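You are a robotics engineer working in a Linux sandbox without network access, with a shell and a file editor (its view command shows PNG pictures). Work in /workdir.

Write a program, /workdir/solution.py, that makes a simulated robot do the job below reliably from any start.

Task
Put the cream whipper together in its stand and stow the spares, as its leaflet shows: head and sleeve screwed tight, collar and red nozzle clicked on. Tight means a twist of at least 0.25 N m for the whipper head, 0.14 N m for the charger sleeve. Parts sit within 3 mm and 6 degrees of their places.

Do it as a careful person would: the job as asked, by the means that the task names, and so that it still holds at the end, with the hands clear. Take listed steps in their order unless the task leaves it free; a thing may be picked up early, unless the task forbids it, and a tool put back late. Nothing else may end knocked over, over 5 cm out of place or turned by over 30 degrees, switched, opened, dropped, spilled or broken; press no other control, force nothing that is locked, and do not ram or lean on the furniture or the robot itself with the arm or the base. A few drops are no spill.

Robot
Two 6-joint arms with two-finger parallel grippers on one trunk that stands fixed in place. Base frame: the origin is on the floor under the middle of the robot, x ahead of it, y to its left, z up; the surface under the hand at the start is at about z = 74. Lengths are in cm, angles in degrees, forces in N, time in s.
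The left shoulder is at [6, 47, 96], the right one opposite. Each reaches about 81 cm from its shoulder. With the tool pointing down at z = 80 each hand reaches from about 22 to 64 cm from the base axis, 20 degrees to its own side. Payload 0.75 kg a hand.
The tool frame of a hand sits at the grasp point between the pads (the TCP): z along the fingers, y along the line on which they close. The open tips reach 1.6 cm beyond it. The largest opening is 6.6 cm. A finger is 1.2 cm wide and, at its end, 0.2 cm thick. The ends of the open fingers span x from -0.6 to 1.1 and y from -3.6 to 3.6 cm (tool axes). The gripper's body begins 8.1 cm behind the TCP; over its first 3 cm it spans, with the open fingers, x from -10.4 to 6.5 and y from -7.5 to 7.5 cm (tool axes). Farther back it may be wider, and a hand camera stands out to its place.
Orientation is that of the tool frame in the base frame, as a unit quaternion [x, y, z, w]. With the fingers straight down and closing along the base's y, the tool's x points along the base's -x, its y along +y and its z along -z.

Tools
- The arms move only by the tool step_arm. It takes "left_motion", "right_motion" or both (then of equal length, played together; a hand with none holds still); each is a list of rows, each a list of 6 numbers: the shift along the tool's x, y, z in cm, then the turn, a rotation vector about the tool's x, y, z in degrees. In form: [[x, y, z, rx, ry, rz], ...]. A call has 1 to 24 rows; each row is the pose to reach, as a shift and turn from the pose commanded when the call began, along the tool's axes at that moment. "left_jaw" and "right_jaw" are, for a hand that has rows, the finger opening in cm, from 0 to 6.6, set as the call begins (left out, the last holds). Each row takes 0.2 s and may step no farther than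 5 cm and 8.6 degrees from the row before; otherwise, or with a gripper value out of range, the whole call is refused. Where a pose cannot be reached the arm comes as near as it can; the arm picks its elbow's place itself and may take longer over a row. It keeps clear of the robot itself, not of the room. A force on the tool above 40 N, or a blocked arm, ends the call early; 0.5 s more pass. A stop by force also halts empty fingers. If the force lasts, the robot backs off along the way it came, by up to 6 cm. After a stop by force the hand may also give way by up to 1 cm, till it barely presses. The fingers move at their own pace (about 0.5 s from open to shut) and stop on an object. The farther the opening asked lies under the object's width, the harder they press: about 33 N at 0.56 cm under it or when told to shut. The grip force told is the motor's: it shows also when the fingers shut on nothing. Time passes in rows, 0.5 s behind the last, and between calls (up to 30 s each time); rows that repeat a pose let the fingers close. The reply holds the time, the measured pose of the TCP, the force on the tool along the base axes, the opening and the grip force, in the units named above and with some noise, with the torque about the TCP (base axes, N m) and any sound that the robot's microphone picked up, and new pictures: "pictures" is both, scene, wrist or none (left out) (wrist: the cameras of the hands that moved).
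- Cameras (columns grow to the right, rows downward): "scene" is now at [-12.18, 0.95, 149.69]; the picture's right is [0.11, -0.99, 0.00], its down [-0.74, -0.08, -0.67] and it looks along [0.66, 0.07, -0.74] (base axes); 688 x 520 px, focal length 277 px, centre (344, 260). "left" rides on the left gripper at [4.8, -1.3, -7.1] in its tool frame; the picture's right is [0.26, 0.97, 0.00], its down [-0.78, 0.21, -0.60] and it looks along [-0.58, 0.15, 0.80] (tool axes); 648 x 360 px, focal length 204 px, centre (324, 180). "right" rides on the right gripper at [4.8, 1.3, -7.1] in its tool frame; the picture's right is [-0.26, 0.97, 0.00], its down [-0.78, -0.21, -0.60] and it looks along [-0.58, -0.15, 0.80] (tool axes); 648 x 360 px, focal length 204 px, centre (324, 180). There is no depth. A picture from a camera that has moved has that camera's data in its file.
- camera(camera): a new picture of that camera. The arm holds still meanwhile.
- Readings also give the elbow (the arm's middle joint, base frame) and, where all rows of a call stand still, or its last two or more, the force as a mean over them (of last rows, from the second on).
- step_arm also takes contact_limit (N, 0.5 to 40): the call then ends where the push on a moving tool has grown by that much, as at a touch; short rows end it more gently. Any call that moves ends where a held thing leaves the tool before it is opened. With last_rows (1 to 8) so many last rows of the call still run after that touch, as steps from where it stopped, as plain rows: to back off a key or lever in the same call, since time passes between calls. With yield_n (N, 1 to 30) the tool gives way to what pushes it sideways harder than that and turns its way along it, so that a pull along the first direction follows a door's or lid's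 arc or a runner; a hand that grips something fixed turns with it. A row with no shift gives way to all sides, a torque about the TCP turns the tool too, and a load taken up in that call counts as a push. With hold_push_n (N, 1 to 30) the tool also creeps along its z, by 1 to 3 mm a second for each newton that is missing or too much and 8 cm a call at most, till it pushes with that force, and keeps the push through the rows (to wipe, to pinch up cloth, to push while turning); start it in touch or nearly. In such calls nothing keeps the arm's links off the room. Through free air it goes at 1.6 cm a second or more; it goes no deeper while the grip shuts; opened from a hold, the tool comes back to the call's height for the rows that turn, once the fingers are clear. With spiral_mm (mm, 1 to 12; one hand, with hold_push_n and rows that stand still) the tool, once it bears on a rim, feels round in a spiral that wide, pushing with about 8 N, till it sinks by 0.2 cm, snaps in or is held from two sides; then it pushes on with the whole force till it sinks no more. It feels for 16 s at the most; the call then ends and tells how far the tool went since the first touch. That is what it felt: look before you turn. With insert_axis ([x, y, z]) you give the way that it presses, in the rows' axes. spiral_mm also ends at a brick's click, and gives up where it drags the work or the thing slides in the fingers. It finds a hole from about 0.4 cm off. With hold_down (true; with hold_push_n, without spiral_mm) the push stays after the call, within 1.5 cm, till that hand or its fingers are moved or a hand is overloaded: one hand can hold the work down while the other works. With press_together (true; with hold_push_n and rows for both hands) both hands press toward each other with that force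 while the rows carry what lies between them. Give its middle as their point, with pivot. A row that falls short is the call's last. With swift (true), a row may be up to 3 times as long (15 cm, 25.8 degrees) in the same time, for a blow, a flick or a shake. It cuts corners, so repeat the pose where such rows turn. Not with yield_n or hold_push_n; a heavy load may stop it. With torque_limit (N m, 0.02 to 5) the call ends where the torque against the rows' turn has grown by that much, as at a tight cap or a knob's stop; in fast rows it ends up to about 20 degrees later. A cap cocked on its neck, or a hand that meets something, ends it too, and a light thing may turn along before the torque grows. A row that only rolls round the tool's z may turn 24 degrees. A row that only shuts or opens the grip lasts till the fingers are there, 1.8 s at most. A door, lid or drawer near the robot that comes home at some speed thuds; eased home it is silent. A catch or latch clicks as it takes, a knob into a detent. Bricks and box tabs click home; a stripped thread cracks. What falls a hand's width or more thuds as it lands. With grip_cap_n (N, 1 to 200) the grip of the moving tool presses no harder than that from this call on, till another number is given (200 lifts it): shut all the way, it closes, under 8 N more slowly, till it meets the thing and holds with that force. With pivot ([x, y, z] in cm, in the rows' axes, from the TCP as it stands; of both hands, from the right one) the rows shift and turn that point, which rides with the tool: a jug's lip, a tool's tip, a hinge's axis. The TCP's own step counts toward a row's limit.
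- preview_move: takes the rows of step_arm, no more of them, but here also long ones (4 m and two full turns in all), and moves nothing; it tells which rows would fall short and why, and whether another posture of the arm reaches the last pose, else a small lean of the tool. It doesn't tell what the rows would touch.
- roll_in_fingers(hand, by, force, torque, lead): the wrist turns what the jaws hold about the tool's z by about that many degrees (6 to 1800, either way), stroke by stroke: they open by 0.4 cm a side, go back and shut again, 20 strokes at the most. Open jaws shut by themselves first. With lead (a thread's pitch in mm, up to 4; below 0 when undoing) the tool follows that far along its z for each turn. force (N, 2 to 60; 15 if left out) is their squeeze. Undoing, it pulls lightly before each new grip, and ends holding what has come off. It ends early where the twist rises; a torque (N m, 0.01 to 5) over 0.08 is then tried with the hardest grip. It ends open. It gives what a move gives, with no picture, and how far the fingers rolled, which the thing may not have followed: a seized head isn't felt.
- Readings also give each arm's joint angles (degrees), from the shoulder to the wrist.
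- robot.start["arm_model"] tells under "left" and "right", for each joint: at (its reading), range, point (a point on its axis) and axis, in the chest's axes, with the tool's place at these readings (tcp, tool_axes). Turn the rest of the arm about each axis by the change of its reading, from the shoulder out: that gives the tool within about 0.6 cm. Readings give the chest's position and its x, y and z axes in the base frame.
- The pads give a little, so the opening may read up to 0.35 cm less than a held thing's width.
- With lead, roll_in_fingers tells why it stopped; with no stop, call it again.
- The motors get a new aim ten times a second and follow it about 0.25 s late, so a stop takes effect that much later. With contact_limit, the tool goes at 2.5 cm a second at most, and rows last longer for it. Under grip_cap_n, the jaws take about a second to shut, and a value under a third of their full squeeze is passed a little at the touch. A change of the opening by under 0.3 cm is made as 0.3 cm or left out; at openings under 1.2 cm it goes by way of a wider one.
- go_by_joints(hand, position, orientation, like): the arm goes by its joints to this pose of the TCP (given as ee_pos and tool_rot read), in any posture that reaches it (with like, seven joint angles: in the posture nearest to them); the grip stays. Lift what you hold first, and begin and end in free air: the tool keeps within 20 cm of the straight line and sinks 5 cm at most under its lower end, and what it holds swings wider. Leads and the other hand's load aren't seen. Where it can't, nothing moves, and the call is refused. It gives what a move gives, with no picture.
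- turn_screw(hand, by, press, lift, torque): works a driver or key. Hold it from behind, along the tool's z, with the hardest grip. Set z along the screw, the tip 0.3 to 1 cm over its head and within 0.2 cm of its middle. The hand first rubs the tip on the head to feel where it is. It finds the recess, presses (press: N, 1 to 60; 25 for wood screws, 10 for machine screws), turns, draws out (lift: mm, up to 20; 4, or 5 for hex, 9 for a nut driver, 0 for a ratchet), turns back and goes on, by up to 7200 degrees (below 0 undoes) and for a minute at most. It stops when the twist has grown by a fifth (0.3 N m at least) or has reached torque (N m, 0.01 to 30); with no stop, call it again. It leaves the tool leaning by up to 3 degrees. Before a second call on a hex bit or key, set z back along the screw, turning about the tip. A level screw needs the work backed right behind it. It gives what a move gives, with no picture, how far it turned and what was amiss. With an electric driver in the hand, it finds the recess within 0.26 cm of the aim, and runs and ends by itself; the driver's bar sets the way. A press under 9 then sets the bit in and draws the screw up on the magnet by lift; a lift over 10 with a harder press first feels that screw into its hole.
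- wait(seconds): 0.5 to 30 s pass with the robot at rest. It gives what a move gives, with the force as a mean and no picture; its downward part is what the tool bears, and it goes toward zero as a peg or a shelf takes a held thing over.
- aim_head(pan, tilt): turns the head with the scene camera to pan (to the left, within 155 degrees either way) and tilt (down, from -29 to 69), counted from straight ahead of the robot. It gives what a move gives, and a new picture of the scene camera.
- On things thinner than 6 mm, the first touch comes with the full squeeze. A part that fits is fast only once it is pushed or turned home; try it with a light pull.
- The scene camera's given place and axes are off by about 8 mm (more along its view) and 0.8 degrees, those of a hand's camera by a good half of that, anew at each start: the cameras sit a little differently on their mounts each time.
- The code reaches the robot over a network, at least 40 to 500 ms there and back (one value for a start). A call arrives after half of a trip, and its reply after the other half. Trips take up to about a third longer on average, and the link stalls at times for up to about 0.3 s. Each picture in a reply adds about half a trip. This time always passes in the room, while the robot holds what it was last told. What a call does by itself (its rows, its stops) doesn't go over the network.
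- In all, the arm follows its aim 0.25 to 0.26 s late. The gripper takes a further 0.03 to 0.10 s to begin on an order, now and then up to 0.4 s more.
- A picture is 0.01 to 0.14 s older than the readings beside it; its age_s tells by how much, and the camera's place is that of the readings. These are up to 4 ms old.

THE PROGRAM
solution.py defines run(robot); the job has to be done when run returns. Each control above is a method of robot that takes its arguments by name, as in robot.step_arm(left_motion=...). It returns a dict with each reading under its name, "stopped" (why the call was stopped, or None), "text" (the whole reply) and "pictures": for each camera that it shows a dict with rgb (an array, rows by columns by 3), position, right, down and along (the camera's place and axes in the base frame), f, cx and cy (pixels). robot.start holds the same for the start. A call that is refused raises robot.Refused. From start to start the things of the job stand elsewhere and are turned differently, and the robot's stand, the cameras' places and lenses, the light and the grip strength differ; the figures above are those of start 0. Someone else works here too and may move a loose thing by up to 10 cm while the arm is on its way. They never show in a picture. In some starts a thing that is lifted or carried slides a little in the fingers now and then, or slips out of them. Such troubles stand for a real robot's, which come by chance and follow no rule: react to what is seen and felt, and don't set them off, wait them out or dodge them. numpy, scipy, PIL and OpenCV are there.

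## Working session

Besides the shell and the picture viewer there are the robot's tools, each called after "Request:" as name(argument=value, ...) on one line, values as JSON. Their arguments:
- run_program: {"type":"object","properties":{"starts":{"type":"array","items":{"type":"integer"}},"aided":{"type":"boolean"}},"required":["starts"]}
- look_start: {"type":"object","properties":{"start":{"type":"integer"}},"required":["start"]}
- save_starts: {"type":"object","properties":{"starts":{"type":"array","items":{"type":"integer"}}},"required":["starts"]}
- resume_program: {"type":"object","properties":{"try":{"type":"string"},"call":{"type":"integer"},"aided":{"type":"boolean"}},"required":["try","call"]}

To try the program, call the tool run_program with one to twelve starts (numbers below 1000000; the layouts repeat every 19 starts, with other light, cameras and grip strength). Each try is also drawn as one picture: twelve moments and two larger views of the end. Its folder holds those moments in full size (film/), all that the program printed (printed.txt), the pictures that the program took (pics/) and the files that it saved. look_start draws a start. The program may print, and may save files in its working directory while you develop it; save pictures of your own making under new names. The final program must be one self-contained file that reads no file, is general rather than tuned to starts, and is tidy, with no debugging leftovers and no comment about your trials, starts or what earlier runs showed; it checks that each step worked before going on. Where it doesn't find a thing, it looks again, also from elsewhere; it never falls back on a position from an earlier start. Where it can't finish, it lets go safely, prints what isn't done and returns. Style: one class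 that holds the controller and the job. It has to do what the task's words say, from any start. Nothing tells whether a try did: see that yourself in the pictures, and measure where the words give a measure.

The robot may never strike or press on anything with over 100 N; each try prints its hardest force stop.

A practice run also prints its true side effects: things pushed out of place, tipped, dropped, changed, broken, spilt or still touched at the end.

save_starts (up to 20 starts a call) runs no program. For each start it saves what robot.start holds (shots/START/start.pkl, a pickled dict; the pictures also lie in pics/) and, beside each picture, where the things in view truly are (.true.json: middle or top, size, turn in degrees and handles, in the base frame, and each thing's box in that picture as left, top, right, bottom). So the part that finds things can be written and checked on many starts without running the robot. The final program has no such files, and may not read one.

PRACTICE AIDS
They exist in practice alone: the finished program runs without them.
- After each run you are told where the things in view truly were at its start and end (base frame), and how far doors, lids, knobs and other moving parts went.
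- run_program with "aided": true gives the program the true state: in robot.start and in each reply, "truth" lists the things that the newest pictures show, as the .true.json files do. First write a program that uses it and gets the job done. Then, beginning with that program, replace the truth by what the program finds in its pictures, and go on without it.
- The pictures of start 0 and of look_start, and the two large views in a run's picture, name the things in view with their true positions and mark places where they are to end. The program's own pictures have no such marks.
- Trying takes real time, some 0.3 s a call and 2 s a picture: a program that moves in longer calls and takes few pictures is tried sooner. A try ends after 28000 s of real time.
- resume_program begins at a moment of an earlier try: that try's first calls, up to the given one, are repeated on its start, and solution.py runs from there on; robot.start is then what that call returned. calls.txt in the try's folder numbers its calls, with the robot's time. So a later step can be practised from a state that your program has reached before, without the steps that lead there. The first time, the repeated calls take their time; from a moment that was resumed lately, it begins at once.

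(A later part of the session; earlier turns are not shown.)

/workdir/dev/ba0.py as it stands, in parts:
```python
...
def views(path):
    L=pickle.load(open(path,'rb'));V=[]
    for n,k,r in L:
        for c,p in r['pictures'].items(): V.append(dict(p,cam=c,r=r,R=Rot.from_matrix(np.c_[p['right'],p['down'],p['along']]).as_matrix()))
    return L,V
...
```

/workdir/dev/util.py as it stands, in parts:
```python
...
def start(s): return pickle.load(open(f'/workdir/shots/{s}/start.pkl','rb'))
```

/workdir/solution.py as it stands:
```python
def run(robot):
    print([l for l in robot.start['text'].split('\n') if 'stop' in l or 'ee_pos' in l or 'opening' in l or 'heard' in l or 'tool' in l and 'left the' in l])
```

Request:
resume_program(try="055_start142", call=178)

```text
start 142: the program ran to its end; ended at 407 s after 0 calls; force stops 0; side effects: none; picture: runs/063_start142/film.png
truly, at the start (base frame, cm): whipper stand middle [43.5, 4.2, 76.3], turned 83.0 degrees; whipper flask middle [32.9, 24.0, 79.7], turned -89.0 degrees; neck seal middle [40.9, 22.3, 74.5], turned -103.0 degrees; valve pin middle [40.2, -21.5, 74.8], turned -117.0 degrees; white nozzle middle [26.3, -4.4, 75.1], turned -163.0 degrees; blue nozzle middle [25.9, 18.4, 75.1], turned 157.0 degrees; cream charger middle [32.9, 15.7, 77.2], turned 147.0 degrees; cream charger middle [33.0, -28.3, 77.2], turned -100.0 degrees; cream charger middle [63.5, -23.3, 77.2], turned 24.0 degrees; cream charger middle [27.7, 4.2, 77.2], turned 114.0 degrees; whipper head middle [41.2, 42.1, 76.6], turned -5.0 degrees; valve collar middle [46.1, 30.4, 75.0], turned 15.0 degrees; red nozzle middle [47.2, 20.4, 74.8], turned -115.0 degrees; charger sleeve middle [51.3, -24.8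, 75.5], turned -171.0 degrees; charger block middle [43.6, -15.3, 76.0], turned -85.0 degrees; whipper leaflet middle [65.2, 10.8, 87.3], turned -90.0 degrees
truly, at the end (base frame, cm): whipper stand middle [43.5, 4.2, 76.3], turned 83.0 degrees; whipper flask middle [42.7, -2.2, 81.1], turned 161.0 degrees; neck seal middle [42.6, -2.2, 86.6], turned -42.0 degrees; valve pin middle [40.2, -21.5, 74.8], turned -117.0 degrees; white nozzle middle [26.3, -4.4, 75.1], turned -163.0 degrees; blue nozzle middle [25.9, 18.4, 75.1], turned 157.0 degrees; cream charger middle [32.9, 15.7, 77.2], turned 147.0 degrees; cream charger middle [33.0, -28.3, 77.2], turned -100.0 degrees; cream charger middle [63.5, -23.3, 77.2], turned 24.0 degrees; cream charger middle [27.7, 4.2, 77.2], turned 114.0 degrees; whipper head middle [41.2, 42.1, 76.6], turned -5.0 degrees; valve collar middle [46.1, 30.4, 75.0], turned 15.0 degrees; red nozzle middle [47.2, 20.4, 74.8], turned -115.0 degrees; charger sleeve middle [51.3, -24.8, 75.5], turned -171.0 degrees; blue curacao bottle middle [39.0, -39.5, 82.0], turned -90.0 degrees; brass jigger middle [29.0, -39.5, 77.7], turned -90.0 degrees
['left_ee_pos: [41.54, 40.9, 79.51]', 'left_opening: 6.57', 'right_ee_pos: [26.74, -47.02, 109.77]', 'right_opening: 6.6']
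```

Request:
resume_program(try="055_start142", call=228)

```text
start 142: the program ran to its end; ended at 485 s after 0 calls; force stops 0; side effects: cw charger on the floor; picture: runs/064_start142/film.png
truly, at the start (base frame, cm): whipper stand middle [43.5, 4.2, 76.3], turned 83.0 degrees; whipper flask middle [32.9, 24.0, 79.7], turned -89.0 degrees; neck seal middle [40.9, 22.3, 74.5], turned -103.0 degrees; valve pin middle [40.2, -21.5, 74.8], turned -117.0 degrees; white nozzle middle [26.3, -4.4, 75.1], turned -163.0 degrees; blue nozzle middle [25.9, 18.4, 75.1], turned 157.0 degrees; cream charger middle [32.9, 15.7, 77.2], turned 147.0 degrees; cream charger middle [33.0, -28.3, 77.2], turned -100.0 degrees; cream charger middle [63.5, -23.3, 77.2], turned 24.0 degrees; cream charger middle [27.7, 4.2, 77.2], turned 114.0 degrees; whipper head middle [41.2, 42.1, 76.6], turned -5.0 degrees; valve collar middle [46.1, 30.4, 75.0], turned 15.0 degrees; red nozzle middle [47.2, 20.4, 74.8], turned -115.0 degrees; charger sleeve middle [51.3, -24.8, 75.5], turned -171.0 degrees; charger block middle [43.6, -15.3, 76.0], turned -85.0 degrees; whipper leaflet middle [65.2, 10.8, 87.3], turned -90.0 degrees
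truly, at the end (base frame, cm): whipper stand middle [43.5, 4.2, 76.3], turned 83.0 degrees; whipper flask middle [42.7, -2.2, 81.1], turned 161.0 degrees; neck seal middle [42.6, -2.2, 86.6], turned -42.0 degrees; valve pin middle [40.2, -21.5, 74.8], turned -117.0 degrees; white nozzle middle [26.3, -4.4, 75.1], turned -163.0 degrees; blue nozzle middle [25.9, 18.4, 75.1], turned 157.0 degrees; cream charger middle [32.9, 15.7, 77.2], turned 147.0 degrees; cream charger middle [33.0, -28.3, 77.2], turned -100.0 degrees; cream charger middle [63.5, -23.3, 77.2], turned 24.0 degrees; whipper head middle [27.6, 9.1, 76.4], turned 71.0 degrees; valve collar middle [46.1, 30.4, 75.0], turned 15.0 degrees; red nozzle middle [47.2, 20.4, 74.8], turned -115.0 degrees; charger sleeve middle [51.3, -24.8, 75.5], turned -171.0 degrees; blue curacao bottle middle [39.0, -39.5, 82.0], turned -90.0 degrees; brass jigger middle [29.0, -39.5, 77.7], turned -90.0 degrees; cacao liqueur bottle middle [39.0, -31.0, 82.0], turned -90.0 degrees
['left_ee_pos: [42.07, -5.89, 113.98]', 'left_opening: 6.6', 'right_ee_pos: [26.76, -47.01, 109.76]', 'right_opening: 6.6']
```

```bash
cd /workdir && cp dev/final_054.py solution.py; awk '{d=$2-p;p=$2; if($1>=176&&$1<=346) printf "%d:%.1f%s ",$1,d,($4=="camera"?"C":"")}' runs/055_start142/calls.txt; echo; cd dev; ../py - <<'EOF'
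from off import *
last=None
for v in views('056_start16'):
    t=[x for x in v.truth if 'sleeve' in x['name']]
    c=t and (t[0]['centre'],t[0]['tilt'])
    if c and c!=last: print(v.no,c);last=c
print([v.no for v in views('056_start16') if v.no>85 and any('sleeve' in x['name'] for x in v.truth)])
EOF
```

```text
176:4.9 177:0.3C 178:1.8 179:2.3 180:1.5 181:2.1 182:2.5 183:2.0 184:2.2 185:1.6 186:0.2C 187:4.5 188:0.1C 189:5.7 190:0.9 191:0.1C 192:5.7 193:1.6 194:0.2C 195:6.5 196:0.2C 197:4.9 198:0.1C 199:2.4 200:0.2C 201:4.8 202:0.2C 203:5.0 204:0.1C 205:5.4 206:0.2C 207:1.2 208:5.2 209:0.1C 210:1.7 211:2.3 212:2.1 213:2.5 214:5.5 215:0.2C 216:2.4 217:1.5 218:2.1 219:1.7 220:1.0 221:1.5 222:2.3 223:2.3 224:0.2C 225:5.8 226:1.9 227:0.2C 228:2.5 229:5.5 230:4.1 231:5.5 232:1.5 233:2.2 234:2.1 235:3.0 236:2.3 237:2.4 238:2.2 239:1.1 240:1.5 241:5.5 242:1.9 243:2.3 244:2.1 245:3.2 246:2.2 247:2.3 248:2.4 249:1.2 250:1.5 251:5.3 252:2.1 253:1.5 254:2.0 255:2.9 256:2.1 257:2.1 258:1.1 259:1.3 260:5.5 261:1.9 262:2.3 263:2.1 264:3.1 265:2.3 266:2.3 267:2.3 268:1.0 269:1.5 270:5.5 271:1.9 272:2.1 273:2.1 274:3.1 275:2.3 276:2.2 277:2.3 278:1.1 279:1.5 280:5.5 281:1.9 282:2.3 283:1.6 284:2.1 285:3.1 286:2.3 287:2.3 288:2.4 289:1.1 290:1.5 291:5.5 292:1.9 293:2.1 294:1.7 295:2.1 296:3.1 297:2.3 298:2.3 299:2.3 300:1.1 301:1.5 302:5.5 303:2.0 304:2.3 305:1.5 306:2.1 307:3.1 308:2.3 309:2.3 310:2.2 311:1.1 312:1.5 313:5.5 314:1.9 315:2.3 316:2.1 317:2.1 318:2.7 319:1.1 320:3.5 321:1.0 322:1.5 323:2.5 324:2.1 325:0.2C 326:5.7 327:1.9 328:0.2C 329:2.5 330:5.7 331:5.5 332:2.3 333:2.5 334:2.3 335:1.5 336:1.4 337:1.5 338:2.1 339:2.1 340:1.9 341:1.1 342:1.3 343:2.3 344:2.3 345:1.5 346:0.1C 
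5 ([32.0, 11.5, 75.5], 90)
92 ([21.5, 7.9, 6.1], 90)
[92, 94, 96, 98, 100, 102, 104, 106, 108, 110, 112, 114, 118, 121, 123, 125, 127, 130, 132, 134, 136, 138, 140, 142, 145, 147, 149, 151, 154, 156, 209, 307]
```

View /workdir/runs/056_start16/film.png

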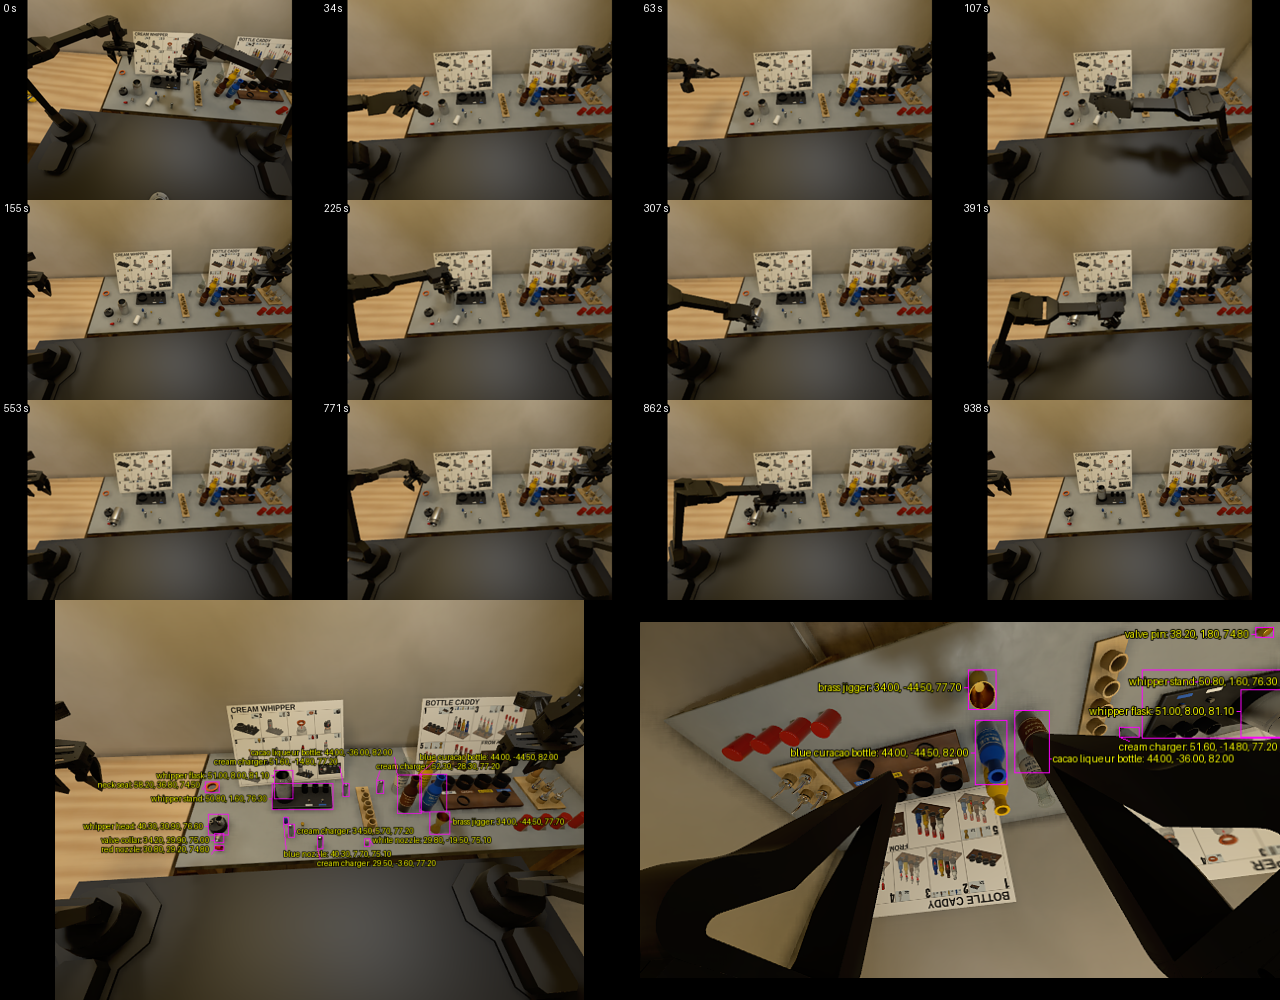

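```bash
cd /workdir && cat > solution.py <<'EOF'
def run(robot):
    print([l for l in robot.start['text'].split('\n') if 'stop' in l])
EOF
```

```text
(no output)
```

Request:
resume_program(try="055_start142", call=312, aided=true)

```text
start 142: the program ran to its end; ended at 685 s after 0 calls; force stops 0; side effects: cw charger on the floor; picture: runs/065_start142/film.png
truly, at the start (base frame, cm): whipper stand middle [43.5, 4.2, 76.3], turned 83.0 degrees; whipper flask middle [32.9, 24.0, 79.7], turned -89.0 degrees; neck seal middle [40.9, 22.3, 74.5], turned -103.0 degrees; valve pin middle [40.2, -21.5, 74.8], turned -117.0 degrees; white nozzle middle [26.3, -4.4, 75.1], turned -163.0 degrees; blue nozzle middle [25.9, 18.4, 75.1], turned 157.0 degrees; cream charger middle [32.9, 15.7, 77.2], turned 147.0 degrees; cream charger middle [33.0, -28.3, 77.2], turned -100.0 degrees; cream charger middle [63.5, -23.3, 77.2], turned 24.0 degrees; cream charger middle [27.7, 4.2, 77.2], turned 114.0 degrees; whipper head middle [41.2, 42.1, 76.6], turned -5.0 degrees; valve collar middle [46.1, 30.4, 75.0], turned 15.0 degrees; red nozzle middle [47.2, 20.4, 74.8], turned -115.0 degrees; charger sleeve middle [51.3, -24.8, 75.5], turned -171.0 degrees; charger block middle [43.6, -15.3, 76.0], turned -85.0 degrees; whipper leaflet middle [65.2, 10.8, 87.3], turned -90.0 degrees
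truly, at the end (base frame, cm): whipper stand middle [43.5, 4.2, 76.3], turned 82.0 degrees; whipper flask middle [42.6, -2.3, 81.1], turned 27.0 degrees; neck seal middle [42.6, -2.3, 86.7], turned -176.0 degrees; valve pin middle [40.2, -21.5, 74.8], turned -117.0 degrees; white nozzle middle [26.3, -4.4, 75.1], turned -163.0 degrees; blue nozzle middle [25.9, 18.4, 75.1], turned 157.0 degrees; cream charger middle [32.9, 15.7, 77.2], turned 147.0 degrees; cream charger middle [33.0, -28.3, 77.2], turned -100.0 degrees; cream charger middle [63.5, -23.3, 77.2], turned 24.0 degrees; whipper head middle [27.6, 9.1, 76.4], turned 71.0 degrees; valve collar middle [46.1, 30.4, 75.0], turned 15.0 degrees; red nozzle middle [47.2, 20.4, 74.8], turned -115.0 degrees; charger sleeve middle [51.3, -24.8, 75.5], turned -171.0 degrees; charger block middle [43.6, -15.3, 76.0], turned -85.0 degrees; whipper leaflet middle [65.2, 10.8, 87.3], turned -90.0 degrees; cacao liqueur bottle middle [39.0, -31.0, 82.0], turned -90.0 degrees
[]
```

```bash
cd /workdir && cp dev/final_054.py solution.py && md5sum solution.py runs/054_start137/solution.py runs/055_start132/solution.py && tail -3 solution.py
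```

```text
2828ea83bc5354299d30a27d978704c9  solution.py
2828ea83bc5354299d30a27d978704c9  runs/054_start137/solution.py
2828ea83bc5354299d30a27d978704c9  runs/055_start132/solution.py

def run(robot):
    Whipper(robot).work()
```

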